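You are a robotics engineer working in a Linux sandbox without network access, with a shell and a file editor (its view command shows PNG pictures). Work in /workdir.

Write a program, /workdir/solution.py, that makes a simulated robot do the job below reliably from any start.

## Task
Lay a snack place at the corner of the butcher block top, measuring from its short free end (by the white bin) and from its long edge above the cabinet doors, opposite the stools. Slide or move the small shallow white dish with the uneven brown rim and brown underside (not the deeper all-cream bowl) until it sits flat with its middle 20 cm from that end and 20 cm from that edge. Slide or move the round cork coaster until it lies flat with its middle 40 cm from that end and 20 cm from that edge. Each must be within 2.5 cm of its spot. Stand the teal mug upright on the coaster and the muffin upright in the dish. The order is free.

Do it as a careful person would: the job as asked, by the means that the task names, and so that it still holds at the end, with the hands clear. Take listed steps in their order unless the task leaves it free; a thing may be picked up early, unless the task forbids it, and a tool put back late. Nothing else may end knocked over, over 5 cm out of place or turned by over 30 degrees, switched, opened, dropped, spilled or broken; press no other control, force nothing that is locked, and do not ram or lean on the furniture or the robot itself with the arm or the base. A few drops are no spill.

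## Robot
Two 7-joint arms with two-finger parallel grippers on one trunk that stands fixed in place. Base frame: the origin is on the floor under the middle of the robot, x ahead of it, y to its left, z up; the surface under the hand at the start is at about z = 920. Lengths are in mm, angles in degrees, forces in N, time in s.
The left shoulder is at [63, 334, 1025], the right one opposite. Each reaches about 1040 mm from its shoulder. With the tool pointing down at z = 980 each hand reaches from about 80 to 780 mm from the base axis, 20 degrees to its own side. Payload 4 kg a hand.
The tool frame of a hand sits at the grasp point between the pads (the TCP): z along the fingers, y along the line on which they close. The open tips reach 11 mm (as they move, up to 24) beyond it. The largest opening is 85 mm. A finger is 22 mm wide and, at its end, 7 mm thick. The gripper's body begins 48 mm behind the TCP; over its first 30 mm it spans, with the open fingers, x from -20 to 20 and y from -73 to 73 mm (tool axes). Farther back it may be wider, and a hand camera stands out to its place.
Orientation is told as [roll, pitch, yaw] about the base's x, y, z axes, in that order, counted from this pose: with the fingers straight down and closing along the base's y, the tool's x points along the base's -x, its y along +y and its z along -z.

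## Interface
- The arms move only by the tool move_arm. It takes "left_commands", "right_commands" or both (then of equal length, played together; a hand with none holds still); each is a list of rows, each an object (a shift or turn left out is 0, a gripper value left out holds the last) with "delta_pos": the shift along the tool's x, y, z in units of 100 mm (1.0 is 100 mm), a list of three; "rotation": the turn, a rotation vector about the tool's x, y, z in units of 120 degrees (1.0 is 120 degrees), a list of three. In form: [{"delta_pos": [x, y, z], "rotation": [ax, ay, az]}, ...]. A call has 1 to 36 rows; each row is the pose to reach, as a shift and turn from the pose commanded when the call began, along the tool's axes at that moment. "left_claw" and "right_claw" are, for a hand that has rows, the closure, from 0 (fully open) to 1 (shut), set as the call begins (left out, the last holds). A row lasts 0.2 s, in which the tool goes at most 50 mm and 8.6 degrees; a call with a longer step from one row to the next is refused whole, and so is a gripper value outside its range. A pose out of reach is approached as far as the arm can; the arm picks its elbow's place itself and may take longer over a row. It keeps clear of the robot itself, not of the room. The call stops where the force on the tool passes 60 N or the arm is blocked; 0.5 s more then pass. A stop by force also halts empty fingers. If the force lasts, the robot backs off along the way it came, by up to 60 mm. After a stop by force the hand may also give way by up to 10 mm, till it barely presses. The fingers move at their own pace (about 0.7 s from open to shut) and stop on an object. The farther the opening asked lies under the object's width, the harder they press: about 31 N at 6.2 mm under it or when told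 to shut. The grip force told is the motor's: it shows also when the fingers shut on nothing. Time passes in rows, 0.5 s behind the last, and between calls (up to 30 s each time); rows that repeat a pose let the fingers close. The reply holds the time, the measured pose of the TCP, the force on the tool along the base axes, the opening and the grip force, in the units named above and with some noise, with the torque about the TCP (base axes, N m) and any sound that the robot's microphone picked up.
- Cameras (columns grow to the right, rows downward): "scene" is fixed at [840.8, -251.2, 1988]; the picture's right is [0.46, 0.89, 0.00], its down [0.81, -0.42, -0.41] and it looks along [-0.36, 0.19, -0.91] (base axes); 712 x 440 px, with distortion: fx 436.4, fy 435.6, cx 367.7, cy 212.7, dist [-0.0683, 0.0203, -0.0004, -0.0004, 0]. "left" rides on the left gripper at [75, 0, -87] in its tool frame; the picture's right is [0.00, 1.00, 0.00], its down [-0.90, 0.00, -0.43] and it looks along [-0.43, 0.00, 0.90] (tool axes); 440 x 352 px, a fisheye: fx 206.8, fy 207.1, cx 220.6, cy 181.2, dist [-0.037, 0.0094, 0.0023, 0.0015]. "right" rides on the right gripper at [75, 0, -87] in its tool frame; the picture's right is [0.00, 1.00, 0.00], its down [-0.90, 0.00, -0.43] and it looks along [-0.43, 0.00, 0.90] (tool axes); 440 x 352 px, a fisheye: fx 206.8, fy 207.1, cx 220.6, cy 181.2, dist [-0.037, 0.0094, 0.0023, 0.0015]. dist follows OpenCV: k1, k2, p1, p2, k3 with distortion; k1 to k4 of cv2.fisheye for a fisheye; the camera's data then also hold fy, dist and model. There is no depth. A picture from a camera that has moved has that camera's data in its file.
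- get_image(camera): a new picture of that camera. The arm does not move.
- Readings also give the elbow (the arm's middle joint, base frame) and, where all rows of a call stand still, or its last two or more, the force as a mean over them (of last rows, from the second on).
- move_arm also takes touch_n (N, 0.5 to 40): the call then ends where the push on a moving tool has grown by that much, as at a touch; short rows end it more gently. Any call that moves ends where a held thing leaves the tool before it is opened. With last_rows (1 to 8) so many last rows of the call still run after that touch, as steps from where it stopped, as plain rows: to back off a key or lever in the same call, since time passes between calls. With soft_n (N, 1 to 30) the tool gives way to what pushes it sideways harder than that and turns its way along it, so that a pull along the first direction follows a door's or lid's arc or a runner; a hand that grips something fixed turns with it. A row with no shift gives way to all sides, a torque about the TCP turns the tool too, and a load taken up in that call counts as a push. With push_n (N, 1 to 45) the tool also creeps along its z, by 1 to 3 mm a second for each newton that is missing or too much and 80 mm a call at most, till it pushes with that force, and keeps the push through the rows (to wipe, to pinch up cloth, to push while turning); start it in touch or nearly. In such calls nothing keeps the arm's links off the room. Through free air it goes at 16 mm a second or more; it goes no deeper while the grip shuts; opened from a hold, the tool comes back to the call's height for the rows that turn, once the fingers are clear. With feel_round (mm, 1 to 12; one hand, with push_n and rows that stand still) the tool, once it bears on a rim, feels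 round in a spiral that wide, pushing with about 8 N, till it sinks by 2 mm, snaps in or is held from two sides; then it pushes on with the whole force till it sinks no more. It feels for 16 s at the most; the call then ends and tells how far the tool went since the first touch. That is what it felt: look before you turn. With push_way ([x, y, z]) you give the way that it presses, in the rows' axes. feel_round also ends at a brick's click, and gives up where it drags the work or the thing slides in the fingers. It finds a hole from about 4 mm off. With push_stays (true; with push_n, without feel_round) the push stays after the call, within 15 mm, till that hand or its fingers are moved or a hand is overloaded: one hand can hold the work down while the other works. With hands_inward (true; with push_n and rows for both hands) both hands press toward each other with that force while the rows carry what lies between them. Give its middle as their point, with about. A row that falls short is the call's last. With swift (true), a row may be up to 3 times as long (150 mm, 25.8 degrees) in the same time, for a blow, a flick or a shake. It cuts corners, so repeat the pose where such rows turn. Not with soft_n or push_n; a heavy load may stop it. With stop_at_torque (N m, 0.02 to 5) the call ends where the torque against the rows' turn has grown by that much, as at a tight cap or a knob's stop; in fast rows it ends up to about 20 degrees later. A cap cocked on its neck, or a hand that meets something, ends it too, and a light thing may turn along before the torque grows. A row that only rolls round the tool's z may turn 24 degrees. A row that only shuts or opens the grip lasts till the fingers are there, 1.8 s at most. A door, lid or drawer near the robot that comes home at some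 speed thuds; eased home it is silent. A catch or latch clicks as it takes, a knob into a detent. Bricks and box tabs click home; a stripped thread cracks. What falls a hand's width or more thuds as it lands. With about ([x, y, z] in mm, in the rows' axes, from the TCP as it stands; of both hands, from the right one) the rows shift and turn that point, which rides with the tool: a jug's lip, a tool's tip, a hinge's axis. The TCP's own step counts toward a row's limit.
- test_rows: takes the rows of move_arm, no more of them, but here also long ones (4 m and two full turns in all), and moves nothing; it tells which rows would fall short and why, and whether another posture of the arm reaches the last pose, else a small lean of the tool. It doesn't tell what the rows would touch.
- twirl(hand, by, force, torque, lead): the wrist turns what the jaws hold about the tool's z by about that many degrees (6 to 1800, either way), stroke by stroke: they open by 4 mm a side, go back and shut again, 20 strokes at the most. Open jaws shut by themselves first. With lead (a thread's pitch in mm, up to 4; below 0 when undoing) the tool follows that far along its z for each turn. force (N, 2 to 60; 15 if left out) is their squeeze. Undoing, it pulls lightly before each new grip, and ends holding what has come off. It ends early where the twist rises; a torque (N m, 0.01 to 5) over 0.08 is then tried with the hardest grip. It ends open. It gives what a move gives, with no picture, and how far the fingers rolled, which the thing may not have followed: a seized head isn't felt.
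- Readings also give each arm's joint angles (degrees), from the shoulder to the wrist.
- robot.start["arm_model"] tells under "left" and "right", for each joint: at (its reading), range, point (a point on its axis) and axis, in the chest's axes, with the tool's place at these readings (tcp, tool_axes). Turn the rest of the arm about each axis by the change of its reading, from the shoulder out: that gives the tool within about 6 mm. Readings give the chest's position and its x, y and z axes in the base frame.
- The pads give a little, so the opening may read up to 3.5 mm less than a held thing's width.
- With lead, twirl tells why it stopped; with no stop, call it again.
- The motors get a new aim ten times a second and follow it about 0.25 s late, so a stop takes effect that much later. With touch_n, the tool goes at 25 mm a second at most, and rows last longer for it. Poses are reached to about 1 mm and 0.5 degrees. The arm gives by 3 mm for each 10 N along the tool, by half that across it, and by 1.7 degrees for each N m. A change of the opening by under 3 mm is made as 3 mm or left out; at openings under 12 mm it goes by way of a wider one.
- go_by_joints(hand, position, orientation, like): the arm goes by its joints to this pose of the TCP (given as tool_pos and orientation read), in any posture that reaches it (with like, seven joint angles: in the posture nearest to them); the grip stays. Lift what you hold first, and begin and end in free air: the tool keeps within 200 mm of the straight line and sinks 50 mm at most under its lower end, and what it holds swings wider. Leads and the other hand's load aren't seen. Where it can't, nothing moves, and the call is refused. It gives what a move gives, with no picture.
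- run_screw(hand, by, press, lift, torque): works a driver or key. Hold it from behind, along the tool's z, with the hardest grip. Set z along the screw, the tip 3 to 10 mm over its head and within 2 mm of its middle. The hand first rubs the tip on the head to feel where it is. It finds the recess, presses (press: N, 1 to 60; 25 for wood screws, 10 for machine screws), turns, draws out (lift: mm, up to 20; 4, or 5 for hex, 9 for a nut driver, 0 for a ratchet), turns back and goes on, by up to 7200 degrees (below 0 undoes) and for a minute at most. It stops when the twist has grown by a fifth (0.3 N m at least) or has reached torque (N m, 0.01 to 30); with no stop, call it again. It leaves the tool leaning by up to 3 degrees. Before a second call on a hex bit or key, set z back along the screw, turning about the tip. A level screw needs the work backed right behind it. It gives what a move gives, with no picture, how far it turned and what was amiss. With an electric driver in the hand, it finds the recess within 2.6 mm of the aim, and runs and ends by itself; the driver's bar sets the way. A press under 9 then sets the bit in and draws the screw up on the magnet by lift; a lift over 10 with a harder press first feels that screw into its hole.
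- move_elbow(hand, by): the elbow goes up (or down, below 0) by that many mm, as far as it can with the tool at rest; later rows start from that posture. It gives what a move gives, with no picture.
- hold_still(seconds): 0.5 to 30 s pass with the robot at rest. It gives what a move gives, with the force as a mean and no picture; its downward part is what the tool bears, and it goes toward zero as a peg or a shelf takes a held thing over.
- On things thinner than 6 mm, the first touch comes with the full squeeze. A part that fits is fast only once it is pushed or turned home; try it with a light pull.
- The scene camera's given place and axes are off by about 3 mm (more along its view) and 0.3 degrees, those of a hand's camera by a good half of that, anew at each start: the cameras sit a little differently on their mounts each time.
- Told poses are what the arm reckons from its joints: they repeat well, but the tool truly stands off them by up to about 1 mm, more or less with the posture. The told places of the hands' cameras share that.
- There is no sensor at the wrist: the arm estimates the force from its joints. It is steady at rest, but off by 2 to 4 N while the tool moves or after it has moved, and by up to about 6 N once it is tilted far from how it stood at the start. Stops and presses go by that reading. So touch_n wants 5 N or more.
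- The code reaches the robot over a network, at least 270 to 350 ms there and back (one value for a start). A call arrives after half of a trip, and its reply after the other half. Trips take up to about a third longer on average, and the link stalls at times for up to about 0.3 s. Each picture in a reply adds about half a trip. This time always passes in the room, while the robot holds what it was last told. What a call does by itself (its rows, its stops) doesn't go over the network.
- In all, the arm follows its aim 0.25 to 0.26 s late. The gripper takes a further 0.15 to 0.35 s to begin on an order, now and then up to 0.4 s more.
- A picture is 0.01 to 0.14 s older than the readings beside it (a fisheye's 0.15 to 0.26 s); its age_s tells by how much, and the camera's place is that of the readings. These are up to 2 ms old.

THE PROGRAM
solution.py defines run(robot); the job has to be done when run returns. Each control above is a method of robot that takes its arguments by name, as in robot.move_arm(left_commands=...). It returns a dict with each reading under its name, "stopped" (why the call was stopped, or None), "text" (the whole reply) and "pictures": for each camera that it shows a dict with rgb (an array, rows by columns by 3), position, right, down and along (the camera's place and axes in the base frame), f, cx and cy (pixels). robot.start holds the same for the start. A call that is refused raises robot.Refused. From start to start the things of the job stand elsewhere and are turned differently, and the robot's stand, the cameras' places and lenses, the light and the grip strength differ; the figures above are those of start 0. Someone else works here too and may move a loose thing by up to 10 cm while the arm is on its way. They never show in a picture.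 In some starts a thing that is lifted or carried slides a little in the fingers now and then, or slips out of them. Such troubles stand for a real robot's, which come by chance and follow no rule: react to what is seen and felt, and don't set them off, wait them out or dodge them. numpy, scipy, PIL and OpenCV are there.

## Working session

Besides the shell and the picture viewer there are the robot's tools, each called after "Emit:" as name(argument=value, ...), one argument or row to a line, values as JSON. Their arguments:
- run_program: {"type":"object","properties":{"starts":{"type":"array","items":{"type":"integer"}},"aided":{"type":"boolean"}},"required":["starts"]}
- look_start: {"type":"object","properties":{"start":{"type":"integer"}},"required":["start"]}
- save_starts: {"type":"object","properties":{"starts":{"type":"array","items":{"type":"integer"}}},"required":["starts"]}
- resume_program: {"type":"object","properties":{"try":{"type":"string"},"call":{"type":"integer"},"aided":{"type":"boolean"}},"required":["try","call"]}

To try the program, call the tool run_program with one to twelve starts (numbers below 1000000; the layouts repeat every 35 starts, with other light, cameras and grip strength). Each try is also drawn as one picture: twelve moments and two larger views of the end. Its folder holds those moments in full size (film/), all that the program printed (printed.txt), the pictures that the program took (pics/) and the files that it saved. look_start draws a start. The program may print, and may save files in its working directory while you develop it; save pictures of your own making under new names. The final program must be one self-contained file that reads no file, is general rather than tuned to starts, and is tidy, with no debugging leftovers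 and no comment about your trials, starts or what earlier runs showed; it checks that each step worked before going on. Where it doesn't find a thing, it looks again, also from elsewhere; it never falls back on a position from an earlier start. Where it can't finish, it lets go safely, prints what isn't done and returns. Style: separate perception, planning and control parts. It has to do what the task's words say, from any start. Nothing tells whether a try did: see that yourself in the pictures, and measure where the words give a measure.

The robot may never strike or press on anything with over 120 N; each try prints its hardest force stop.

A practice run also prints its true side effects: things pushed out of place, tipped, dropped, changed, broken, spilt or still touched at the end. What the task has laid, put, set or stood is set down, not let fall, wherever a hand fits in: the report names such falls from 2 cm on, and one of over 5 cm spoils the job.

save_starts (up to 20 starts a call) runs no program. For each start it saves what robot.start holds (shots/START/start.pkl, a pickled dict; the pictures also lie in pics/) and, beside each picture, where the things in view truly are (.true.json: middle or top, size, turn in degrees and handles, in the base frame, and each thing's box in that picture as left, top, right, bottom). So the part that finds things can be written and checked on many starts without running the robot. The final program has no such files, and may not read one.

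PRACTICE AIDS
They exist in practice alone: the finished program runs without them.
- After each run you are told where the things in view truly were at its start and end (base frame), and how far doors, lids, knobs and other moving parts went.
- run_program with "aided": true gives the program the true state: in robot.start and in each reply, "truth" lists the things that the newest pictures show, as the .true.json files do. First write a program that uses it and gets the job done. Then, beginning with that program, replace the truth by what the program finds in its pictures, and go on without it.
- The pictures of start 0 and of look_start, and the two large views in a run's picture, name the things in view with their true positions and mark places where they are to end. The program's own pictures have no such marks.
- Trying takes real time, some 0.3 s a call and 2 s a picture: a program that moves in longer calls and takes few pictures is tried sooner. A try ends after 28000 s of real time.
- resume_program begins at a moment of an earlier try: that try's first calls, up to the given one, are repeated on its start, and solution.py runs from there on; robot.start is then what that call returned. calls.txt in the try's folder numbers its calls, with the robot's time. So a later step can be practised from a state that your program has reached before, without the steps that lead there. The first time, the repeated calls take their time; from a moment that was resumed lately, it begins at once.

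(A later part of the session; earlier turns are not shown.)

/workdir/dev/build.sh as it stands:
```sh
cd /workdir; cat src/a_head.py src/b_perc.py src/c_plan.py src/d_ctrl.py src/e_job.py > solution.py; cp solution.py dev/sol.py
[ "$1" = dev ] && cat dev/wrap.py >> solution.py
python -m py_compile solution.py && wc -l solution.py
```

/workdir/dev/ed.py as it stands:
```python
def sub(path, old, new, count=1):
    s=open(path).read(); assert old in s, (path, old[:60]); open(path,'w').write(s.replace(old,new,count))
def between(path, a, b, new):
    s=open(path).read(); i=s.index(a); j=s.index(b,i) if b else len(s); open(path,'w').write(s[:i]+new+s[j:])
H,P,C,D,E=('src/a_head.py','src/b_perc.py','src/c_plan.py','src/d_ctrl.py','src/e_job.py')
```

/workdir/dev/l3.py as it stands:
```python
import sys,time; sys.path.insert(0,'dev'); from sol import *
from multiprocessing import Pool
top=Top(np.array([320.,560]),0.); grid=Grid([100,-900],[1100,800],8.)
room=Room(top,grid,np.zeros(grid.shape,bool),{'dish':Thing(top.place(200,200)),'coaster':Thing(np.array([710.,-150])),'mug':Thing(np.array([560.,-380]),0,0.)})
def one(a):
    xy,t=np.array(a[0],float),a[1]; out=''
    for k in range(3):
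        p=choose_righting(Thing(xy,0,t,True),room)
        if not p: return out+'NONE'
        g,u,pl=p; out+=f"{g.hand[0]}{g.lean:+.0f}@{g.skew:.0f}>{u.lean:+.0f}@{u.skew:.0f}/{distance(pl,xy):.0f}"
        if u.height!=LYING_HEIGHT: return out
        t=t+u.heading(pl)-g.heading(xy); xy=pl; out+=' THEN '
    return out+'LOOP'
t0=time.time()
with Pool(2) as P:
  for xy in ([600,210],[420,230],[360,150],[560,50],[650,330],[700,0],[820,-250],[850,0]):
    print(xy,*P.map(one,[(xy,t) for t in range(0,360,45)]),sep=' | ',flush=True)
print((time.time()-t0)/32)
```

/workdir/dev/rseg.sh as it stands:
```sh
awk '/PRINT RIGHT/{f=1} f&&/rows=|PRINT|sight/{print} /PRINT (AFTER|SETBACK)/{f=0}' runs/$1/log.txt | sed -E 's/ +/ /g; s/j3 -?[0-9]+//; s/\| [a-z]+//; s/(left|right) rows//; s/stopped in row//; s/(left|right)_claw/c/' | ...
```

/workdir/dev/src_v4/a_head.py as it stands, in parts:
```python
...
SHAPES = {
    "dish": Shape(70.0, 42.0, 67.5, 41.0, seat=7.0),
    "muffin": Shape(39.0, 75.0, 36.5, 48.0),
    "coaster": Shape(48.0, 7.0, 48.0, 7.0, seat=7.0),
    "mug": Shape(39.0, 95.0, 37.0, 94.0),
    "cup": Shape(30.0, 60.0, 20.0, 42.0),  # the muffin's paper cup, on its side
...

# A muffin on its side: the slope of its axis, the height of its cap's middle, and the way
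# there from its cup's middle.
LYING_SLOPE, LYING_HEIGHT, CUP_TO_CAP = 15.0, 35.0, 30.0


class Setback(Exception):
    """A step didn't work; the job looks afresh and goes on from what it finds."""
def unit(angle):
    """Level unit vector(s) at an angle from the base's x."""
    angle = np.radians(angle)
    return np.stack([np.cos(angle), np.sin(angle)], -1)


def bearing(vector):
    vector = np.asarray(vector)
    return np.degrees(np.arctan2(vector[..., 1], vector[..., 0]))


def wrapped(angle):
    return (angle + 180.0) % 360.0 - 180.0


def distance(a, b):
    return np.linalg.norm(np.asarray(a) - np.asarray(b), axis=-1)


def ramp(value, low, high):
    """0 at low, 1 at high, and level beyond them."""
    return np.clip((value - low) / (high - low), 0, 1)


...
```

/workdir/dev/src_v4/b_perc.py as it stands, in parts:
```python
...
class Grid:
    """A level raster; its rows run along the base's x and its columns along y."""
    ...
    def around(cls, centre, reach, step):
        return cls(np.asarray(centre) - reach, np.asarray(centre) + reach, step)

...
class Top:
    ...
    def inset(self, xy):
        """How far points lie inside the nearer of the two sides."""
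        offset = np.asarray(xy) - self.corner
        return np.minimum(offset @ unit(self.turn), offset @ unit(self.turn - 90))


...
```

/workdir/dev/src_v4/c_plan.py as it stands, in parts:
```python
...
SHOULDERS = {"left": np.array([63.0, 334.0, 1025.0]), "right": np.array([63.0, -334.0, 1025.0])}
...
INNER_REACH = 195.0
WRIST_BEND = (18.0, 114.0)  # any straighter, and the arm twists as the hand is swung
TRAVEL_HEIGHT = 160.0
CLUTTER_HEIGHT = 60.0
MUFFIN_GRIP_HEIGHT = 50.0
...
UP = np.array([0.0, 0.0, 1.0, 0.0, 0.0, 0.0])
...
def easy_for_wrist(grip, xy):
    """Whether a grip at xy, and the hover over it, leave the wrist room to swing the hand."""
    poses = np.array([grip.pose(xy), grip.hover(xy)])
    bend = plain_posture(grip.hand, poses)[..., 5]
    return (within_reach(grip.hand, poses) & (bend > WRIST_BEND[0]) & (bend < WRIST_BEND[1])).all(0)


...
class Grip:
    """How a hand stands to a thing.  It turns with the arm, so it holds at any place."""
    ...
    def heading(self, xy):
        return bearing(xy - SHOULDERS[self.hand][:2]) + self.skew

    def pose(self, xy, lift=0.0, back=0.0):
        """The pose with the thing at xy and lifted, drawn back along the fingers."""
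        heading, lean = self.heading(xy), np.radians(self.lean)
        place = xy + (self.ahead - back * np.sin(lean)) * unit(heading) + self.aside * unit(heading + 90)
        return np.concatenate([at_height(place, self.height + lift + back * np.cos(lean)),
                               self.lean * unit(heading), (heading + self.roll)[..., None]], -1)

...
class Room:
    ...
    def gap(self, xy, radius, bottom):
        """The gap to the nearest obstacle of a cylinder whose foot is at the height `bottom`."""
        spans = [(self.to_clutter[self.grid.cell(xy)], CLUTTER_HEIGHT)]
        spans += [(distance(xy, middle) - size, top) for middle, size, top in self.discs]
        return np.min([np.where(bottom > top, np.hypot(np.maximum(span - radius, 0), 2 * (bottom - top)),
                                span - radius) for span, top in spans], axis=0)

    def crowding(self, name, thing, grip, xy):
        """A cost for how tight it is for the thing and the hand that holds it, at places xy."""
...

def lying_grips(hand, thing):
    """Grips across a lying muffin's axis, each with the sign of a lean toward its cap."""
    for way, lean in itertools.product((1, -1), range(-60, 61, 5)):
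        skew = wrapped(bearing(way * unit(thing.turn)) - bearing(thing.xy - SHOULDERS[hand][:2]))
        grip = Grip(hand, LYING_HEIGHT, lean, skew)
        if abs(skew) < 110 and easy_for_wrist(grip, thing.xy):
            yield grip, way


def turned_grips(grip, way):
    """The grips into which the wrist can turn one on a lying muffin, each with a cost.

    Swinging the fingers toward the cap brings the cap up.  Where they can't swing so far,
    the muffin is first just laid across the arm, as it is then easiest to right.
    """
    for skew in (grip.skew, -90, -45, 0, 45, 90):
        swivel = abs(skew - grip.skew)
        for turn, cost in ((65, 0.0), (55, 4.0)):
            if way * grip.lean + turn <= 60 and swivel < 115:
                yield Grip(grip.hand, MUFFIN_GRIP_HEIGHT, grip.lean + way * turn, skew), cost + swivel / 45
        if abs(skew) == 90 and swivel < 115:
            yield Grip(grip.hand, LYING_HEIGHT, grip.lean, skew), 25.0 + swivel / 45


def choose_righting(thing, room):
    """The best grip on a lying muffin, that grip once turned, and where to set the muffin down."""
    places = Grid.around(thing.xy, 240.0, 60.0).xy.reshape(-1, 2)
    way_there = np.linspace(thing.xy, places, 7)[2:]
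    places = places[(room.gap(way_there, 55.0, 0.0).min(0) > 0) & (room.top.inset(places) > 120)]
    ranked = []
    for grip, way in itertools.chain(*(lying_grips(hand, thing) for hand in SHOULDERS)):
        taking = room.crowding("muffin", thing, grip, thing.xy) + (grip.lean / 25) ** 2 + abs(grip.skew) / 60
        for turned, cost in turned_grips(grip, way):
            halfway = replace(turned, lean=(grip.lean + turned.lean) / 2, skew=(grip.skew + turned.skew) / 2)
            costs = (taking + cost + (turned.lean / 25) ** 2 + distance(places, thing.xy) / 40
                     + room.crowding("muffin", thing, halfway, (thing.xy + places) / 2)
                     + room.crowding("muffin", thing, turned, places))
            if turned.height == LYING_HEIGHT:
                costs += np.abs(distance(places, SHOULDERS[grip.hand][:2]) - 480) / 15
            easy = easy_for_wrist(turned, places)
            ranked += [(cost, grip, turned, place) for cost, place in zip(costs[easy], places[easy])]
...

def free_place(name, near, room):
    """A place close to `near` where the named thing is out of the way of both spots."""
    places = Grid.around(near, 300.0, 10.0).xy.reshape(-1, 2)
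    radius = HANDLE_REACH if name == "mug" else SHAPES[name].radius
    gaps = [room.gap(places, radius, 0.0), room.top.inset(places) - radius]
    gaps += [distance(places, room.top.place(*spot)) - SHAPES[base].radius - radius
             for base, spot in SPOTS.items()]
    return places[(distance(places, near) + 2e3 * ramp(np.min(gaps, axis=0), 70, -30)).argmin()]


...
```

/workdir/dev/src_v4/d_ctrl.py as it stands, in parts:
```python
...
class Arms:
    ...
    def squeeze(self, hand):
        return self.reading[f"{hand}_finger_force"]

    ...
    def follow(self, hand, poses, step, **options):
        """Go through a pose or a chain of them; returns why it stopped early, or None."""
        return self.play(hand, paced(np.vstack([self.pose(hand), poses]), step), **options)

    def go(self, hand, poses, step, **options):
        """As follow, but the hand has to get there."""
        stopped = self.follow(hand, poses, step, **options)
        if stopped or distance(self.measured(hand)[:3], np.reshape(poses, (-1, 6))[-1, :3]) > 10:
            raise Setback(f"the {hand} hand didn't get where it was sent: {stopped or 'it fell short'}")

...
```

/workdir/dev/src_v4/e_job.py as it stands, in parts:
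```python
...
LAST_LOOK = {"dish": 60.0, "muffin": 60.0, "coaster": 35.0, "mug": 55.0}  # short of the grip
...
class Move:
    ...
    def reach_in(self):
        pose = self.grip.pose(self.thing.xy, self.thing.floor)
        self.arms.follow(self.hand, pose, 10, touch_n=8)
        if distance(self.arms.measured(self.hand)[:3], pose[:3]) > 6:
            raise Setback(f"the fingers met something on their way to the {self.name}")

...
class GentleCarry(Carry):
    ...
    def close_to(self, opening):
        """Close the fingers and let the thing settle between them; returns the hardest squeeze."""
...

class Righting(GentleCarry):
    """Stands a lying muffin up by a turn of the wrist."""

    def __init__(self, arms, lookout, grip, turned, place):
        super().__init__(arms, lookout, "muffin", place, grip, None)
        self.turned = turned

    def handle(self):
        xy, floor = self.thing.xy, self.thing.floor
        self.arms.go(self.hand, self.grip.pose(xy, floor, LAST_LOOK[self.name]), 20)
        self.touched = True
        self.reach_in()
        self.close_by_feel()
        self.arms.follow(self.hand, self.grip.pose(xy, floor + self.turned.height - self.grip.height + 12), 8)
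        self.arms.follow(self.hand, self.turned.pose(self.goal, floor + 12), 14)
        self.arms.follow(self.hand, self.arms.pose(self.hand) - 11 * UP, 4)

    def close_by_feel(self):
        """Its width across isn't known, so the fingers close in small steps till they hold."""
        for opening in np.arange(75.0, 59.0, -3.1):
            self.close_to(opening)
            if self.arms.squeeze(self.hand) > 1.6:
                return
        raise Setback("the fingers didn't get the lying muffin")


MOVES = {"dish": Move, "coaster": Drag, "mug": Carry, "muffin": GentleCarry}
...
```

```bash
cd /workdir && cat > /tmp/e1.py <<'EOF'
import sys; sys.path.insert(0,'dev')
from ed import *
sub(H,'''# A muffin on its side: the slope of its axis, the height of its cap's middle, and the way
# there from its cup's middle.
LYING_SLOPE, LYING_HEIGHT, CUP_TO_CAP = 15.0, 35.0, 30.0
''','''# A muffin on its side: the slope of its axis, the height of its cap's middle, and the way
# there from its cup's middle.  Tipped up over the cup's edge, the cap goes along an arc.
LYING_SLOPE, LYING_HEIGHT, CUP_TO_CAP = 15.0, 35.0, 30.0
ARC_LENGTH, ARC_BULGE = 60.0, 10.0
''')
sub(C,'''WRIST_BEND = (18.0, 114.0)  # any straighter, and the arm twists as the hand is swung
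''','''WRIST_BEND = (18.0, 114.0)  # any straighter, and the arm twists as the hand is swung
LEANS = range(-45, 61, 5)  # any more, and the hand or its camera meets the top
''')
between(C,'def lying_grips','def free_place','''def lying_grips(hand, thing):
    """Grips across a lying muffin's axis, each with the sign of a lean toward its cap."""
    for way, lean in itertools.product((1, -1), LEANS):
        skew = wrapped(bearing(way * unit(thing.turn)) - bearing(thing.xy - SHOULDERS[hand][:2]))
        grip = Grip(hand, LYING_HEIGHT, lean, skew)
        if abs(skew) < 110 and easy_for_wrist(grip, thing.xy):
            yield grip, way


def tippings(thing, grip, way, room):
    """Ways to tip a lying muffin up where it is, as the last grip, its places and their costs.

    The fingers swing along with the muffin; the less they can, the more it has to turn in them.
    """
    place = thing.xy - ARC_LENGTH * unit(thing.turn)
    skew = wrapped(grip.heading(thing.xy) - bearing(place - SHOULDERS[grip.hand][:2]))
    if room.gap(place, SHAPES["muffin"].radius, 0.0) > 0 and room.top.inset(place) > 80:
        for swing in SWINGS:
            lean = grip.lean + way * swing
            if lean in LEANS:
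                yield Grip(grip.hand, MUFFIN_GRIP_HEIGHT, lean, skew), place[None], (70 - swing) / 5


def shiftings(thing, grip, room):
    """Ways to lay it across the arm at a roomy place instead, where it is easily tipped up."""
    places = Grid.around(thing.xy, 240.0, 60.0).xy.reshape(-1, 2)
    way_there = np.linspace(thing.xy, places, 7)[2:]
    places = places[(room.gap(way_there, 55.0, 0.0).min(0) > 0) & (room.top.inset(places) > 140)]
    costs = (25 + distance(places, thing.xy) / 40 + 30 * ramp(room.gap(places, 100.0, 0.0), 20, -20)
             + np.abs(distance(places, SHOULDERS[grip.hand][:2]) - 480) / 15)
    for skew in (-90, 90):
        if abs(skew - grip.skew) < 115:
            yield replace(grip, skew=skew), places, costs + abs(skew - grip.skew) / 45


def choose_righting(thing, room):
    """The best grip on a lying muffin, that grip as it lets go again, and the place where it does."""
    ranked = []
    for grip, way in itertools.chain(*(lying_grips(hand, thing) for hand in SHOULDERS)):
        taking = room.crowding("muffin", thing, grip, thing.xy) + (grip.lean / 25) ** 2 + abs(grip.skew) / 60
        for last, places, costs in [*tippings(thing, grip, way, room), *shiftings(thing, grip, room)]:
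            halfway = replace(last, lean=(grip.lean + last.lean) / 2, skew=(grip.skew + last.skew) / 2)
            costs = (costs + taking + (last.lean / 25) ** 2 + room.crowding("muffin", thing, last, places)
                     + room.crowding("muffin", thing, halfway, (thing.xy + places) / 2))
            easy = easy_for_wrist(last, places)
            ranked += [(cost, grip, last, place) for cost, place in zip(costs[easy], places[easy])]
    return min(ranked, key=lambda entry: entry[0])[1:] if ranked else None


''')
sub(C,"LEANS = range","SWINGS = (70, 55, 40, 25)\nLEANS = range")
between(E,'class Righting','MOVES =','''class Righting(GentleCarry):
    """Takes a lying muffin by its cap and leads it along an arc, its cup staying on the top."""

    def __init__(self, arms, lookout, grip, last_grip, place):
        super().__init__(arms, lookout, "muffin", place, grip, None)
        self.last_grip = last_grip

    def handle(self):
        self.arms.go(self.hand, self.grip.pose(self.thing.xy, self.thing.floor, LAST_LOOK[self.name]), 20)
        self.touched = True
        self.reach_in()
        self.close_by_feel()
        start, end = self.arms.pose(self.hand), self.last_grip.pose(self.goal, self.thing.floor)
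        for part in (0.2, 0.4, 0.6, 0.8, 1.0, 1.0):
            self.arms.follow(self.hand, start + part * (end - start) + ARC_BULGE * np.sin(np.pi * part) * UP, 8)

    def close_by_feel(self):
        """Its width across isn't known, so the fingers close in small steps till they hold."""
        for opening in np.arange(75.0, 59.0, -3.1):
            self.close_to(opening)
            if self.arms.squeeze(self.hand) > 1.3:
                return
        raise Setback("the fingers didn't get the lying muffin")


''')
EOF
python /tmp/e1.py && bash dev/build.sh dev && python dev/l3.py
```

```text
1440 solution.py
[600, 210] | l-5@13>+20@15/60 | l-15@58>+40@64/60 | l+40@-77>-15@-71/60 | l+25@-32>+0@-29/60 | l+25@13>+0@12/60 | l+35@58>-5@53/60 | l-25@-77>+45@-83/60 | l-10@-32>+30@-36/60
[420, 230] | l+0@16>+0@90/134 THEN l-35@90>+35@97/60 | l+0@61>+0@90/134 THEN l-35@90>+35@97/60 | l+35@-74>-35@-65/60 | l+20@-29>-20@-25/60 | l+20@16>-20@14/60 | l+0@61>+0@90/134 THEN l-35@-90>+35@-97/60 | l-35@-74>+35@-83/60 | l+0@-29>+0@-90/134 THEN l-35@-90>+35@-97/60
[360, 150] | l+0@32>+0@90/134 THEN l+35@-90>-35@-83/60 | l+0@77>+0@90/134 THEN l+35@-90>-35@-83/60 | l+0@-58>+0@-90/134 THEN l+35@-90>-35@-83/60 | r-20@77>+50@83/60 | l+30@32>-25@27/60 | l+40@77>-30@68/60 | l+0@-58>+0@-90/134 THEN l-35@-90>+35@-97/60 | l+0@-13>+0@-90/134 THEN l-35@-90>+35@-97/60
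[560, 50] | l-5@30>+35@33/60 | l-15@75>+55@81/60 | l+40@-60>+0@-55/60 | l+30@-15>+5@-14/60 | l+30@30>+5@27/60 | l+50@75>-5@69/60 | l-10@-60>+45@-66/60 | l-5@-15>+20@-17/60
[650, 330] | l+0@0>+0@-90/300 THEN l-35@-90>+35@-97/60 | l+0@45>+0@90/300 THEN l+35@-90>-35@-83/60 | l+20@-90>-20@-84/60 | l+30@-45>+5@-41/60 | l+30@0>+5@0/60 | l+30@45>+5@42/60 | l-10@-90>+15@-95/60 | l+0@-45>+0@-90/300 THEN l-35@-90>+35@-97/60
[700, 0] | r+20@-28>+20@-90/255 THEN r+35@90>-35@83/60 | r+15@17>+15@90/216 THEN r+35@-90>-35@-83/60 | r+35@62>+60@67/60 | l+15@-17>+15@-90/216 THEN l-35@90>+35@97/60 | r+20@-28>+20@-90/255 THEN r-45@90>+25@97/60 | r+15@17>+15@90/216 THEN r-35@-90>+35@-97/60 | l+35@-62>+60@-67/60 | l+15@-17>+15@-90/216 THEN l-35@-90>+35@-97/60
[820, -250] | r+20@-6>+20@90/300 THEN r+15@-90>-10@-84/60 | r+25@39>+50@42/60 | NONE | NONE | r+20@-6>+20@90/300 THEN r+0@-90>+0@-90/134 THEN r-40@-90>+15@-97/60 | r+25@39>+25@90/300 THEN r+0@-90>+0@-90/134 THEN r-40@-90>+15@-97/60 | NONE | r+35@-51>+60@-55/60
[850, 0] | l+40@23>+40@90/300 THEN l+40@-90>-30@-84/60 | NONE | NONE | l+40@-22>+40@-90/300 THEN l+40@-90>-30@-84/60 | l+40@23>+40@90/300 THEN l-40@-90>+30@-96/60 | NONE | NONE | l+40@-22>+40@-90/300 THEN l-40@-90>+30@-96/60
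0.4551149159669876
```

Emit:
resume_program(
  try="035_start1005",
  call=66,
  aided=true,
)

```text
start 1005: the program ran to its end; ended at 813 s after 350 calls; force stops 0; side effects: none; picture: runs/044_start1005/film.png
truly, at the start (base frame, mm): game dish middle [610.0, 324.0, 941.0], turned 172.0 degrees; butcher block top top [830.0, -170.0, 920.0], turned 90.0 degrees; coaster middle [710.0, -150.0, 923.0], turned 90.0 degrees; mug middle [599.0, -407.0, 968.0], turned -16.0 degrees; muffin middle [726.0, 15.0, 957.0], turned 154.0 degrees; sponge middle [660.0, -240.0, 934.0]
truly, at the end (base frame, mm): game dish middle [526.0, 353.0, 941.0], turned 172.0 degrees; butcher block top top [830.0, -170.0, 920.0], turned 90.0 degrees; coaster middle [522.0, 152.0, 923.0], turned 119.0 degrees; mug middle [540.0, 161.0, 975.0], turned 33.0 degrees; muffin middle [527.0, 351.0, 964.0], turned -142.0 degrees; jerky pouch middle [465.0, -1005.0, 1020.0], turned -180.0 degrees
The snack place is laid.
```

```bash
cd /workdir && grep -nE "RIGHTING|rows=|PRINT|sight muffin" runs/044_start1005/log.txt | sed -E 's/ +/ /g; s/j3 -?[0-9]+//; s/\| [a-z]+//; s/(left|right) rows//; s/stopped in row//; s/(left|right)_claw/c/; s/np.float64//g; s/, roll=180.0, ahead=0.0, aside=0.0, opening=85.0, closed=0.0//g; s/F \[[^]]*\]//; s/\(left hand\): the held thing left the tool.*/LEFT/' | cut -c1-260 | awk '/RIGHTING/{f=1} f' | grep -vE "w (7[0-9]|85\.[0-9]) 0\.[0-9] .*tilt7[34]" | head -110
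```

```text
97:RIGHTING Thing(xy=array([588.4, 177.4]), floor=0.0, turn=145.32780094575932, lying=True) (Grip(hand='left', height=35.0, lean=25, skew=(-18.072938287482344)), Grip(hand='left', height=50.0, lean=0, skew=(-16.311422903576442)), array([637.7, 143.3]))
106: #69 t=273.5 =1 {'c': 0.12} [588.9, 177.6, 955.3]  w 75.2 0.1   [596. 173.] z953.0 tilt73 yaw-158.0 
107: #70 t=274.8 =2 {} [588.8, 177.6, 955.2]  w 75.2 0.2   [596. 173.] z953.0 tilt73 yaw-158.0 
108: #71 t=276.3 =1 {'c': 0.15} [588.8, 177.6, 955.3]  w 72.5 0.1   [596. 172.] z953.0 tilt73 yaw-160.0 
109: #72 t=277.6 =2 {} [588.8, 177.6, 955.2]  w 72.5 0.2   [596. 172.] z953.0 tilt73 yaw-160.0 
110: #73 t=279.2 =1 {'c': 0.19} [588.5, 178.1, 956.9]  w 62.8 7.8   [596. 171.] z953.0 tilt73 yaw-162.0 
111: #74 t=280.0 =2 {} [588.7, 177.8, 955.4]  w 68.9 0.2   [596. 171.] z953.0 tilt73 yaw-161.0 STOP  1 LEFT
112: #75 t=281.3 =2 {} [588.7, 177.8, 955.5]  w 68.9 0.5   [596. 171.] z953.0 tilt73 yaw-161.0 
113: #76 t=283.5 =1 {'c': 0.23} [588.4, 176.9, 955.4]  w 66.4 1.3   [596. 170.] z953.0 tilt73 yaw-162.0 STOP  1 LEFT
114: #77 t=284.4 =2 {} [588.4, 176.9, 955.3]  w 66.4 0.8   [596. 170.] z953.0 tilt73 yaw-162.0 STOP  1 LEFT
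115: #78 t=285.6 =2 {} [588.4, 176.9, 955.3]  w 66.4 0.6   [596. 170.] z953.0 tilt73 yaw-162.0 
116: #79 t=287.1 =1 {'c': 0.26} [588.5, 177.0, 956.0]  w 63.6 2.5   [596. 170.] z953.0 tilt73 yaw-162.0 
117: #80 t=288.4 =2 {} [588.7, 176.9, 955.7]  w 63.6 2.1   [596. 170.] z953.0 tilt73 yaw-162.0 
118: #81 t=290.0 =3 {} [598.6, 170.1, 963.2]  w 63.2 2.3   [604. 164.] z960.0 tilt62 yaw-175.0 
119: #82 t=291.6 =3 {} [608.1, 163.3, 971.9]  w 64.9 5.5   [615. 160.] z961.0 tilt57 yaw173.0 
120: #83 t=293.1 =3 {} [617.8, 156.5, 973.8]  w 63.2 1.4   [625. 153.] z961.0 tilt55 yaw171.0 
121: #84 t=294.5 =3 {} [628.3, 150.5, 973.9]  w 63.2 1.9   [634. 148.] z962.0 tilt51 yaw168.0 
122: #85 t=295.8 =3 {} [637.5, 142.7, 970.4]  w 63.2 2.6   [640. 142.] z964.0 tilt40 yaw164.0 STOP  3 LEFT
123: #86 t=297.6 =1 {} [637.0, 143.5, 970.6]  w 63.2 1.6   [640. 143.] z964.0 tilt40 yaw164.0 
124: #87 t=299.1 =1 {'c': 0.0} [637.0, 143.3, 970.7]  w 84.8 0.0   [627. 163.] z953.0 tilt73 yaw-153.0 
125: #88 t=301.3 =7 {} [636.7, 143.5, 1079.8]  w 84.8 0.0   [626. 162.] z953.0 tilt74 yaw-154.0 
127: #90 t=304.6 =1 {'c': 0.0} [587.0, 160.1, 1181.3]  w 84.8 0.0   [626. 162.] z953.0 tilt74 yaw-154.0 
131:sight muffin [618.1 165.5] err [-7.9 3.5] floor 0.0 lying turn 148.2218438851221 -154.0
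134:sight muffin [618. 165.6] err [-8. 3.6] floor 0.0 lying turn 148.55704780252532 -154.0
137: #94 t=314.4 =1 {'c': 0.0} [242.9, 736.0, 1189.4]  w 84.8 0.1   [626. 162.] z953.0 tilt74 yaw-154.0 
143: #98 t=322.3 =1 {'c': 0.0} [567.6, 181.5, 1180.9]  w 84.8 0.1   [626. 162.] z953.0 tilt74 yaw-154.0 
147:sight muffin [618.2 165.8] err [-7.8 3.8] floor 0.0 lying turn 148.2014809801525 -154.0
150:sight muffin [618. 165.9] err [-8. 3.9] floor 0.0 lying turn 148.26230373899884 -154.0
153:RIGHTING Thing(xy=array([618. , 165.9]), floor=0.0, turn=148.26230373899884, lying=True) (Grip(hand='left', height=35.0, lean=30, skew=(-14.889813022203384)), Grip(hand='left', height=50.0, lean=5, skew=(-13.505262028780066)), array([669. , 134.4]))
155: #101 t=329.9 =1 {'c': 0.0} [556.9, 204.3, 1080.4]  w 84.8 0.1   [626. 162.] z953.0 tilt74 yaw-154.0 
156: #102 t=332.0 =6 {} [592.0, 180.5, 1006.1]  w 84.8 0.0   [626. 162.] z953.0 tilt74 yaw-154.0 
157: #103 t=335.3 =9 {'touch_n': 8} [618.0, 166.5, 954.9]  w 84.8 0.1   [626. 162.] z953.0 tilt74 yaw-154.0 
158: #104 t=336.8 =1 {'c': 0.12} [617.9, 166.9, 955.1]  w 74.8 0.3   [626. 162.] z953.0 tilt73 yaw-155.0 
159: #105 t=338.0 =2 {} [617.9, 166.8, 955.0]  w 74.8 0.0   [626. 162.] z953.0 tilt73 yaw-155.0 
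160: #106 t=339.6 =1 {'c': 0.15} [617.9, 166.9, 955.0]  w 72.0 0.0   [626. 161.] z953.0 tilt73 yaw-156.0 
161: #107 t=340.8 =2 {} [617.9, 166.9, 955.0]  w 72.0 0.1   [626. 161.] z953.0 tilt73 yaw-156.0 
162: #108 t=342.4 =1 {'c': 0.19} [617.8, 166.9, 955.2]  w 69.3 0.5   [626. 160.] z953.0 tilt73 yaw-157.0 
163: #109 t=343.6 =2 {} [617.9, 166.9, 955.0]  w 69.3 0.0   [626. 160.] z953.0 tilt73 yaw-157.0 
164: #110 t=346.0 =1 {'c': 0.23} [618.8, 165.9, 954.7]  w 66.4 1.0   [626. 160.] z953.0 tilt73 yaw-159.0 STOP  1 LEFT
165: #111 t=346.9 =2 {} [618.8, 165.9, 954.7]  w 66.4 0.7   [626. 160.] z953.0 tilt73 yaw-159.0 STOP  1 LEFT
166: #112 t=348.1 =2 {} [618.8, 165.9, 954.7]  w 66.4 0.8   [626. 160.] z953.0 tilt73 yaw-159.0 
167: #113 t=349.6 =1 {'c': 0.26} [618.6, 166.1, 955.2]  w 63.6 2.9   [626. 159.] z953.0 tilt73 yaw-159.0 
168: #114 t=350.9 =2 {} [618.7, 166.0, 955.1]  w 63.2 1.8   [626. 159.] z953.0 tilt73 yaw-159.0 
169: #115 t=352.1 =2 {} [618.7, 166.0, 955.1]  w 63.2 2.2   [626. 159.] z953.0 tilt73 yaw-159.0 
170: #116 t=353.7 =3 {} [628.6, 160.0, 963.1]  w 63.2 1.7   [635. 155.] z960.0 tilt61 yaw-174.0 
171: #117 t=355.1 =3 {} [639.0, 152.8, 970.7]  w 63.2 1.2   [644. 148.] z966.0 tilt55 yaw-179.0 
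172: #118 t=356.6 =3 {} [649.2, 147.4, 973.8]  w 63.2 1.7   [654. 143.] z969.0 tilt50 yaw178.0 
173: #119 t=358.0 =3 {} [658.7, 140.4, 973.1]  w 63.2 1.6   [663. 136.] z967.0 tilt45 yaw176.0 
174: #120 t=359.6 =3 {} [668.5, 134.5, 970.0]  w 63.2 1.2   [673. 130.] z964.0 tilt41 yaw174.0 
175: #121 t=360.8 =1 {} [669.4, 134.6, 969.6]  w 63.2 1.3   [674. 130.] z964.0 tilt41 yaw174.0 
176: #122 t=362.5 =1 {'c': 0.0} [669.4, 134.3, 969.8]  w 84.8 0.1   [657. 141.] z953.0 tilt73 yaw-152.0 
177: #123 t=364.8 =7 {} [661.0, 139.6, 1079.7]  w 84.8 0.1   [657. 142.] z953.0 tilt74 yaw-149.0 
179: #125 t=367.6 =1 {'c': 0.0} [618.6, 151.0, 1180.4]  w 84.8 0.2   [657. 142.] z953.0 tilt74 yaw-149.0 
183:sight muffin [648.6 144.3] err [-8.4 2.3] floor 0.0 lying turn 153.97275117895578 -149.0
186:sight muffin [648.5 144.5] err [-8.5 2.5] floor 0.0 lying turn 153.6829187755878 -149.0
189: #129 t=377.5 =1 {'c': 0.0} [242.3, 735.5, 1189.7]  w 84.8 0.0   [657. 142.] z953.0 tilt74 yaw-149.0 
195: #133 t=385.4 =1 {'c': 0.0} [598.2, 161.3, 1181.3]  w 84.8 0.0   [657. 142.] z953.0 tilt74 yaw-149.0 
199:sight muffin [648.8 144.4] err [-8.2 2.4] floor 0.0 lying turn 152.7873221175867 -149.0
202:sight muffin [648.7 144.5] err [-8.3 2.5] floor 0.0 lying turn 153.05440571371724 -149.0
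205:RIGHTING Thing(xy=array([648.7, 144.5]), floor=0.0, turn=153.05440571371724, lying=True) (Grip(hand='left', height=35.0, lean=35, skew=(-9.014095896431115)), Grip(hand='left', height=50.0, lean=10, skew=(-8.216055389998559)), array([702.2, 117.3]))
207: #136 t=393.9 =1 {'c': 0.0} [571.1, 184.3, 1079.5]  w 84.8 0.2   [657. 142.] z953.0 tilt74 yaw-149.0 
208: #137 t=397.0 =7 {} [617.7, 159.5, 1005.0]  w 84.8 0.0   [657. 142.] z953.0 tilt74 yaw-149.0 
209: #138 t=400.4 =9 {'touch_n': 8} [648.7, 144.9, 956.1]  w 84.8 0.0   [657. 142.] z953.0 tilt74 yaw-149.0 
210: #139 t=402.0 =1 {'c': 0.12} [648.8, 144.7, 955.0]  w 74.8 0.1   [657. 141.] z953.0 tilt73 yaw-151.0 
211: #140 t=403.3 =2 {} [648.8, 144.8, 955.0]  w 74.8 0.1   [657. 141.] z953.0 tilt73 yaw-151.0 
212: #141 t=404.8 =1 {'c': 0.15} [648.8, 144.7, 955.1]  w 72.0 0.1   [657. 140.] z953.0 tilt73 yaw-153.0 
213: #142 t=406.1 =2 {} [648.8, 144.7, 955.1]  w 72.0 0.0   [657. 140.] z953.0 tilt73 yaw-153.0 
214: #143 t=407.7 =1 {'c': 0.19} [648.7, 144.8, 955.2]  w 69.3 0.7   [656. 139.] z953.0 tilt73 yaw-154.0 
215: #144 t=409.0 =2 {} [648.7, 144.8, 955.2]  w 69.3 0.4   [656. 139.] z953.0 tilt73 yaw-154.0 
216: #145 t=410.2 =1 {'c': 0.23} [648.4, 145.0, 955.8]  w 66.4 1.9   [657. 139.] z953.0 tilt73 yaw-154.0 
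217: #146 t=411.4 =2 {} [648.4, 144.9, 955.8]  w 65.9 1.4   [657. 139.] z953.0 tilt73 yaw-154.0 
218: #147 t=413.0 =3 {} [659.3, 139.5, 964.6]  w 65.5 1.0   [664. 136.] z959.0 tilt60 yaw-171.0 STOP  3 LEFT
219: #148 t=414.5 =3 {} [669.9, 133.8, 970.1]  w 65.9 1.8   [676. 131.] z960.0 tilt56 yaw-178.0 
220: #149 t=415.9 =3 {} [680.8, 128.3, 974.4]  w 65.5 0.6   [685. 128.] z961.0 tilt52 yaw175.0 
221: #150 t=418.1 =3 {} [691.2, 122.8, 972.6]  w 65.5 1.2   [692. 124.] z963.0 tilt45 yaw173.0 
222: #151 t=420.4 =3 {} [702.4, 117.1, 970.1]  w 65.5 0.3   [701. 120.] z964.0 tilt34 yaw169.0 
223: #152 t=421.4 =1 {} [702.5, 117.1, 970.3]  w 65.5 1.0   [701. 120.] z964.0 tilt34 yaw169.0 
231:sight muffin [664.3 118.8] err [-9.7 -0.2] floor 0.0 lying turn 170.46352721813386 139.0
234:sight muffin [664.4 118.7] err [-9.6 -0.3] floor 0.0 lying turn 170.47116852837138 139.0
243:RIGHTING Thing(xy=array([664.4, 118.7]), floor=0.0, turn=170.47116852837138, lying=True) (Grip(hand='left', height=35.0, lean=5, skew=(10.170580718656822)), Grip(hand='left', height=35.0, lean=5, skew=90), array([484.4, 118.7]))
249: #167 t=456.0 =1 {'c': 0.12} [664.8, 118.2, 955.4]  w 76.0 0.8   [674. 117.] z952.0 tilt74 yaw133.0 
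250: #168 t=457.2 =2 {} [664.7, 118.2, 955.2]  w 75.6 0.5   [674. 117.] z952.0 tilt74 yaw133.0 
251: #169 t=458.9 =1 {'c': 0.15} [664.1, 118.1, 955.5]  w 72.5 1.5   [674. 117.] z952.0 tilt74 yaw136.0 
252: #170 t=460.1 =2 {} [664.2, 118.2, 955.3]  w 72.5 1.3   [674. 117.] z952.0 tilt74 yaw137.0 
253: #171 t=462.4 =1 {'c': 0.19} [664.4, 118.1, 954.6]  w 69.3 2.5   [674. 117.] z952.0 tilt74 yaw141.0 
254: #172 t=463.6 =2 {} [664.3, 118.5, 954.4]  w 69.3 2.2   [674. 117.] z952.0 tilt74 yaw142.0 
255: #173 t=465.8 =7 {} [628.6, 117.9, 959.8]  w 68.9 1.1   [639. 119.] z955.0 tilt69 yaw174.0 STOP  7 LEFT
256: #174 t=468.0 =7 {} [592.5, 118.7, 964.6]  w 68.9 1.4   [601. 122.] z953.0 tilt73 yaw-147.0 
257: #175 t=470.3 =7 {} [556.1, 118.9, 963.6]  w 68.5 0.7   [575. 130.] z953.0 tilt73 yaw-104.0 
258: #176 t=472.5 =7 {} [520.4, 118.4, 960.7]  w 68.5 0.0   [565. 140.] z953.0 tilt73 yaw-107.0 
259: #177 t=474.8 =7 {} [484.7, 119.1, 954.4]  w 68.0 0.1   [565. 139.] z953.0 tilt74 yaw-113.0 
260: #178 t=475.9 =1 {} [483.7, 118.8, 955.7]  w 68.0 0.1   [565. 139.] z953.0 tilt74 yaw-113.0 
268:sight muffin [556.1 134.9] err [-8.9 -4.1] floor 0.0 lying turn -169.99449822323365 -113.0
274:sight muffin [554.5 135.2] err [-10.5 -3.8] floor 0.0 lying turn -172.05575761845108 -113.0
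287:sight muffin [554.7 135.1] err [-10.3 -3.9] floor 0.0 lying turn -171.7543965943632 -113.0
290:sight muffin [554.8 135.2] err [-10.2 -3.8] floor 0.0 lying turn -172.04813288230937 -113.0
293:RIGHTING Thing(xy=array([554.8, 135.2]), floor=0.0, turn=-172.04813288230937, lying=True) (Grip(hand='left', height=35.0, lean=25, skew=(29.964575518700656)), Grip(hand='left', height=50.0, lean=0, skew=(27.019257800860572)), array([614.2, 143.5]))
298: #199 t=524.9 =1 {'c': 0.12} [554.2, 135.1, 955.4]  w 75.2 0.1   [565. 137.] z953.0 tilt73 yaw-115.0 
299: #200 t=526.2 =2 {} [554.2, 135.1, 955.3]  w 75.2 0.1   [565. 137.] z953.0 tilt73 yaw-115.0 
300: #201 t=527.7 =1 {'c': 0.15} [554.2, 135.1, 955.3]  w 72.5 0.1   [565. 136.] z953.0 tilt73 yaw-116.0 
301: #202 t=529.0 =2 {} [554.2, 135.1, 955.3]  w 72.5 0.1   [565. 136.] z953.0 tilt73 yaw-116.0 
302: #203 t=530.5 =1 {'c': 0.19} [554.0, 135.4, 955.6]  w 68.9 5.7   [566. 136.] z953.0 tilt73 yaw-117.0 
303: #204 t=531.8 =2 {} [554.1, 135.2, 954.9]  w 69.5 0.9   [566. 136.] z953.0 tilt73 yaw-117.0 
304: #205 t=533.1 =2 {} [554.2, 135.1, 954.9]  w 69.3 0.3   [566. 136.] z953.0 tilt73 yaw-117.0 
305: #206 t=534.7 =1 {'c': 0.23} [554.0, 134.9, 955.4]  w 65.9 2.3   [566. 136.] z953.0 tilt73 yaw-118.0 
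306: #207 t=535.9 =2 {} [554.1, 135.0, 955.2]  w 65.9 1.9   [566. 136.] z953.0 tilt73 yaw-118.0 
307: #208 t=537.4 =3 {} [566.5, 136.0, 964.2]  w 65.5 1.0   [575. 137.] z958.0 tilt62 yaw-135.0 
308: #209 t=538.2 =3 {} [569.6, 137.9, 964.9]  w 65.5 0.8   [577. 139.] z958.0 tilt61 yaw-136.0 STOP  1 LEFT
309: #210 t=539.9 =4 {} [589.9, 139.5, 973.3]  w 65.5 0.5   [596. 142.] z961.0 tilt54 yaw-148.0 
310: #211 t=541.4 =3 {} [602.1, 142.5, 973.6]  w 65.9 1.8   [605. 144.] z962.0 tilt50 yaw-150.0 
```

```bash
cd /workdir && for r in 036 037 038 039 040 041; do echo == $r; ls runs/${r}_start1009 | tr '\n' ' '; echo; grep -E "rows=" runs/${r}_start1009/log.txt | grep -E "muffin" | head -8 | sed -E 's/ +/ /g; s/j3 -?[0-9]+//; s/(left|right) rows//; s/(left|right)_claw/c/' | cut -c1-170; done; cat runs/*/log.txt | grep -E "claw': 0\.(1|2|3)" | grep muffin | awk '{for(i=1;i<=NF;i++) if($i=="w"){print $(i+2)}}' | sort -n | awk '{a[NR]=$1} END{print NR; for(i=NR-25;i<=NR;i++) printf "%s ", a[i]; print ""}'
```

```text
== 036
calls.txt film film.png log.txt pics printed.txt snaps.pkl solution.py 
 #3 t=10.3 =1 {'c': 0.0} [241.9, 736.0, 1190.2] F [2.2, 0.5, 0.1] w 85.2 0.1  | muffin [ 699. -168.] z957.0 tilt0 yaw80.0 
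 #6 t=21.2 =1 {'c': 0.0} [242.8, -735.4, 1190.6] F [-0.3, -1.2, 0.1] w 85.2 0.1  | muffin [ 699. -168.] z957.0 tilt0 yaw80.0 
 #9 t=27.1 =1 {'c': 0.0} [264.9, 348.0, 1177.5] F [1.2, 0.5, 0.8] w 85.2 0.0  | muffin [ 699. -168.] z957.0 tilt0 yaw80.0 
 #12 t=33.3 =1 {'c': 0.0} [385.4, 69.6, 1175.1] F [1.8, -2.2, 1.1] w 85.2 0.0  | muffin [ 699. -168.] z957.0 tilt0 yaw80.0 
 #16 t=41.5 =1 {'c': 0.0} [242.6, 734.8, 1189.7] F [-0.2, 1.1, 1.2] w 85.2 0.0  | muffin [ 699. -168.] z957.0 tilt0 yaw80.0 
 #19 t=48.5 =1 {'c': 0.0} [653.0, -187.5, 1181.4] F [-1.8, -0.6, 1.0] w 85.2 0.0  | muffin [ 699. -168.] z957.0 tilt0 yaw80.0 
 #22 t=53.8 =1 {'c': 0.0} [236.1, -204.9, 1234.0] F [-0.8, -0.3, 0.5] w 85.2 0.1  | muffin [ 699. -168.] z957.0 tilt0 yaw80.0 
 #25 t=58.5 =1 {'c': 0.0} [512.9, -217.6, 1140.5] F [-1.0, -0.9, 0.1] w 85.2 0.1  | muffin [ 699. -168.] z957.0 tilt0 yaw80.0 
== 037
calls.txt film film.png printed.txt solution.py 
== 038
calls.txt film film.png printed.txt solution.py 
== 039
calls.txt film film.png printed.txt solution.py 
== 040
calls.txt film film.png printed.txt solution.py 
== 041
calls.txt film film.png pics printed.txt solution.py 
225
5.7 5.9 6.0 6.0 6.2 6.2 6.4 6.4 6.5 6.6 6.7 6.9 7.1 7.8 7.8 9.7 11.1 12.2 13.5 14.8 15.1 16.1 16.6 17.3 19.3 24.1 grep: runs/037_start1009/log.txt: No such file or directory
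grep: runs/038_start1009/log.txt: No such file or directory
grep: runs/039_start1009/log.txt: No such file or directory
grep: runs/040_start1009/log.txt: No such file or directory
grep: runs/041_start1009/log.txt: No such file or directory
```

```bash
cd /workdir && for r in 037 038 039 040 041; do echo == $r; cat runs/${r}_start1009/printed.txt | cut -c1-200 | head -20; tail -n 14 runs/${r}_start1009/solution.py | cut -c1-200; done; grep -HE "claw': 0\.(1|2|3)" runs/*/log.txt | grep muffin | awk '{for(i=1;i<=NF;i++) if($i=="w" && $(i+2)>7){print}}' | sed -E 's/ +/ /g; s/j3 -?[0-9]+//; s/(left|right) rows//; s/(left|right)_claw/c/' | cut -c1-170
```

```text
== 037
left [242.4, 735.7, 1190.7] [0.1, -0.1, -113.9] 85.2 0.1 [0.8, -0.3, 0.2]
right [696.2, -168.6, 971.7] [0.0, 18.2, -175.4] 64.4 6.7 [-2.2, 0.9, 3.7]
None [{'name': 'muffin', 'centre': [700.0, -168.0, 957.0], 'size': [75.0, 75.0, 75.0], 'yaw': 80.0, 'tilt': 0, 'foot_top_z': [920.0, 995.0]}]
def run(robot):
    s = robot.start
    for h in ("left", "right"):
        print(h, s[h + "_tool_pos"], s[h + "_orientation"], s[h + "_width"], s[h + "_finger_force"], s[h + "_wrist_force"])
    print(s.get("stopped"), [t for t in (s.get("truth") or []) if isinstance(t, dict) and t.get("name") == "muffin"])
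== 038
left [242.5, 735.7, 1190.7] [0.1, -0.1, -113.9] 85.2 0.1 [0.6, -0.6, 0.1]
right [696.4, -168.7, 969.3] [-0.2, 17.9, -175.4] 66.0 2.6 [-2.1, 1.2, 1.9]
stopped in row 2 (right hand): the held thing left the tool; the commanded pose is now the measured one [{'name': 'muffin', 'centre': [700.0, -168.0, 958.0], 'size': [75.0, 75.0, 75.0], 'yaw': 80.0, '
def run(robot):
    s = robot.start
    for h in ("left", "right"):
        print(h, s[h + "_tool_pos"], s[h + "_orientation"], s[h + "_width"], s[h + "_finger_force"], s[h + "_wrist_force"])
    print(s.get("stopped"), [t for t in (s.get("truth") or []) if isinstance(t, dict) and t.get("name") == "muffin"])
== 039
left [242.6, 735.7, 1190.7] [0.1, -0.1, -113.9] 85.2 0.1 [0.6, -0.5, 0.1]
right [696.2, -168.8, 969.1] [-0.2, 18.0, -175.4] 66.0 1.0 [-1.0, 0.6, 1.5]
None [{'name': 'muffin', 'centre': [700.0, -168.0, 958.0], 'size': [75.0, 75.0, 75.0], 'yaw': 80.0, 'tilt': 0, 'foot_top_z': [920.0, 995.0]}]
def run(robot):
    s = robot.start
    for h in ("left", "right"):
        print(h, s[h + "_tool_pos"], s[h + "_orientation"], s[h + "_width"], s[h + "_finger_force"], s[h + "_wrist_force"])
    print(s.get("stopped"), [t for t in (s.get("truth") or []) if isinstance(t, dict) and t.get("name") == "muffin"])
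== 040
left [242.6, 735.7, 1190.7] [0.1, -0.1, -113.9] 85.2 0.1 [0.5, -0.5, 0.0]
right [695.8, -168.8, 968.1] [-0.3, 18.1, -175.4] 62.0 1.5 [0.4, -0.9, 1.0]
None [{'name': 'muffin', 'centre': [700.0, -168.0, 958.0], 'size': [75.0, 75.0, 75.0], 'yaw': 80.0, 'tilt': 0, 'foot_top_z': [920.0, 995.0]}]
def run(robot):
    s = robot.start
    for h in ("left", "right"):
        print(h, s[h + "_tool_pos"], s[h + "_orientation"], s[h + "_width"], s[h + "_finger_force"], s[h + "_wrist_force"])
    print(s.get("stopped"), [t for t in (s.get("truth") or []) if isinstance(t, dict) and t.get("name") == "muffin"])
== 041
start [ 696.2 -168.8  969.1] 66.0 1.0 [-1.0, 0.6, 1.5]  ([700.0, -168.0, 958.0], 0, 80.0)
lifted [ 696.7 -169.  1013.5] 65.6 1.3 [-0.9, -0.4, -0.1]  ([700.0, -168.0, 1001.0], 0, 80.0)
carried [ 576.    31.6 1012.8] 65.6 1.2 [-0.8, -0.9, 0.2]  ([580.0, 32.0, 1001.0], 0, 80.0)
back [ 696.5 -168.7 1012.7] 65.6 1.3 [-1.5, -0.6, -0.3]  ([700.0, -169.0, 999.0], 3, 81.0)
down [ 695.6 -168.7  969.1] 65.2 1.1 [-1.0, -0.2, 1.5]  ([700.0, -168.0, 957.0], 0, 83.0)
free [ 659.9 -172.9 1080.3] 84.8 0.1 [-0.9, -0.7, 0.4]  ([700.0, -168.0, 957.0], 0, 83.0)


def run(robot):
    arms = Arms(robot); h = "right"
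    def tell(tag):
        r = robot.get_image(camera=h); m = [t for t in r["truth"] if t["name"] == "muffin"]
        print(tag, arms.measured(h)[:3].round(1), arms.width(h), arms.squeeze(h), arms.reading[h + "_wrist_force"], (arms.reading["stopped"] or "")[:50], m and (m[0]["centre"], m[0]["tilt"], m[0]["yaw
    p = arms.pose(h); tell("start")
    arms.follow(h, p + 44 * UP, 8); tell("lifted")
    q = p + 44 * UP + [-120, 200, 0, 0, 0, 0]
    arms.follow(h, q, 26); tell("carried")
    arms.follow(h, p + 44 * UP, 26); tell("back")
    arms.follow(h, p, 8); tell("down")
    arms.stay(h, opening=85); arms.withdraw(h); tell("free")
runs/011_start1/log.txt: #45 t=108.0 =1 {'c': 0.23} [820.2, -307.8, 963.9] F [-1.7, -0.3, 5.3] w 60.4 14.8 | muffin [ 815. -308.] z958.0 tilt0 yaw101.0 
runs/011_start1/log.txt: #83 t=177.4 =1 {'c': 0.27} [833.1, -301.6, 962.5] F [-0.4, -1.7, 3.9] w 58.5 16.1 | muffin [ 826. -301.] z957.0 tilt0 yaw104.0 
runs/020_start1/log.txt: #58 t=123.4 =1 {'c': 0.27} [814.1, -309.6, 972.9] F [0.0, -2.3, 4.0] w 60.8 24.1  | muffin [ 815. -309.] z958.0 tilt0 yaw101.0 
runs/023_start19/log.txt: #97 t=194.7 =1 {'c': 0.24} [851.6, 7.2, 968.7] F [1.0, 1.1, -1.6] w 66.0 12.2  | muffin [856. 5.] z958.0 tilt0 yaw-67.0 STOP stopped in row 1 (l
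runs/023_start2/log.txt: #56 t=118.0 =1 {'c': 0.24} [807.3, 5.6, 974.1] F [-1.9, 0.2, 3.6] w 60.0 15.1  | muffin [807. 6.] z958.0 tilt0 yaw-156.0 
runs/023_start7/log.txt: #58 t=123.4 =1 {'c': 0.27} [817.3, -92.4, 972.3] F [3.0, 1.0, 1.1] w 61.7 7.1  | muffin [817. -92.] z957.0 tilt0 yaw99.0 
runs/032_start101/log.txt: #136 t=271.4 =1 {'c': 0.26} [551.4, 51.0, 969.7] F [2.0, -0.2, 2.8] w 66.7 16.6  | muffin [551. 53.] z958.0 tilt0 yaw-154.0 STOP stopped in row
runs/032_start101/log.txt: #264 t=519.9 =1 {'c': 0.26} [573.7, 82.2, 955.1] F [1.6, 0.7, 0.4] w 67.9 11.1  | muffin [572. 94.] z949.0 tilt79 yaw-158.0 STOP stopped in row
runs/032_start104/log.txt: #100 t=207.2 =1 {'c': 0.23} [614.5, -137.9, 969.1] F [-0.1, -1.8, -1.8] w 67.2 9.7  | muffin [ 618. -141.] z958.0 tilt0 yaw-44.0 STOP stopped i
runs/032_start104/log.txt: #300 t=612.2 =1 {'c': 0.15} [497.0, 34.9, 971.6] F [-3.7, -0.8, 3.6] w 66.8 13.5  | muffin [496. 36.] z958.0 tilt0 yaw-78.0 
runs/032_start125/log.txt: #218 t=451.4 =1 {'c': 0.15} [547.4, 29.2, 970.4] F [0.0, -0.4, 2.3] w 71.2 19.3  | muffin [547. 29.] z958.0 tilt0 yaw82.0 
runs/043_start1005/log.txt: #49 t=234.7 =1 {'c': 0.19} [589.1, 177.4, 956.8] F [-1.3, 2.8, 3.3] w 63.2 7.8  | muffin [596. 171.] z953.0 tilt73 yaw-162.0 
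runs/043_start1005/log.txt: #130 t=407.2 =1 {'c': 0.19} [623.9, 234.5, 955.8] F [-0.9, 1.9, 3.5] w 67.6 17.3  | muffin [621. 226.] z953.0 tilt73 yaw143.0 
runs/044_start1005/log.txt: #73 t=279.2 =1 {'c': 0.19} [588.5, 178.1, 956.9] F [-2.2, 2.6, 2.1] w 62.8 7.8  | muffin [596. 171.] z953.0 tilt73 yaw-162.0 
```

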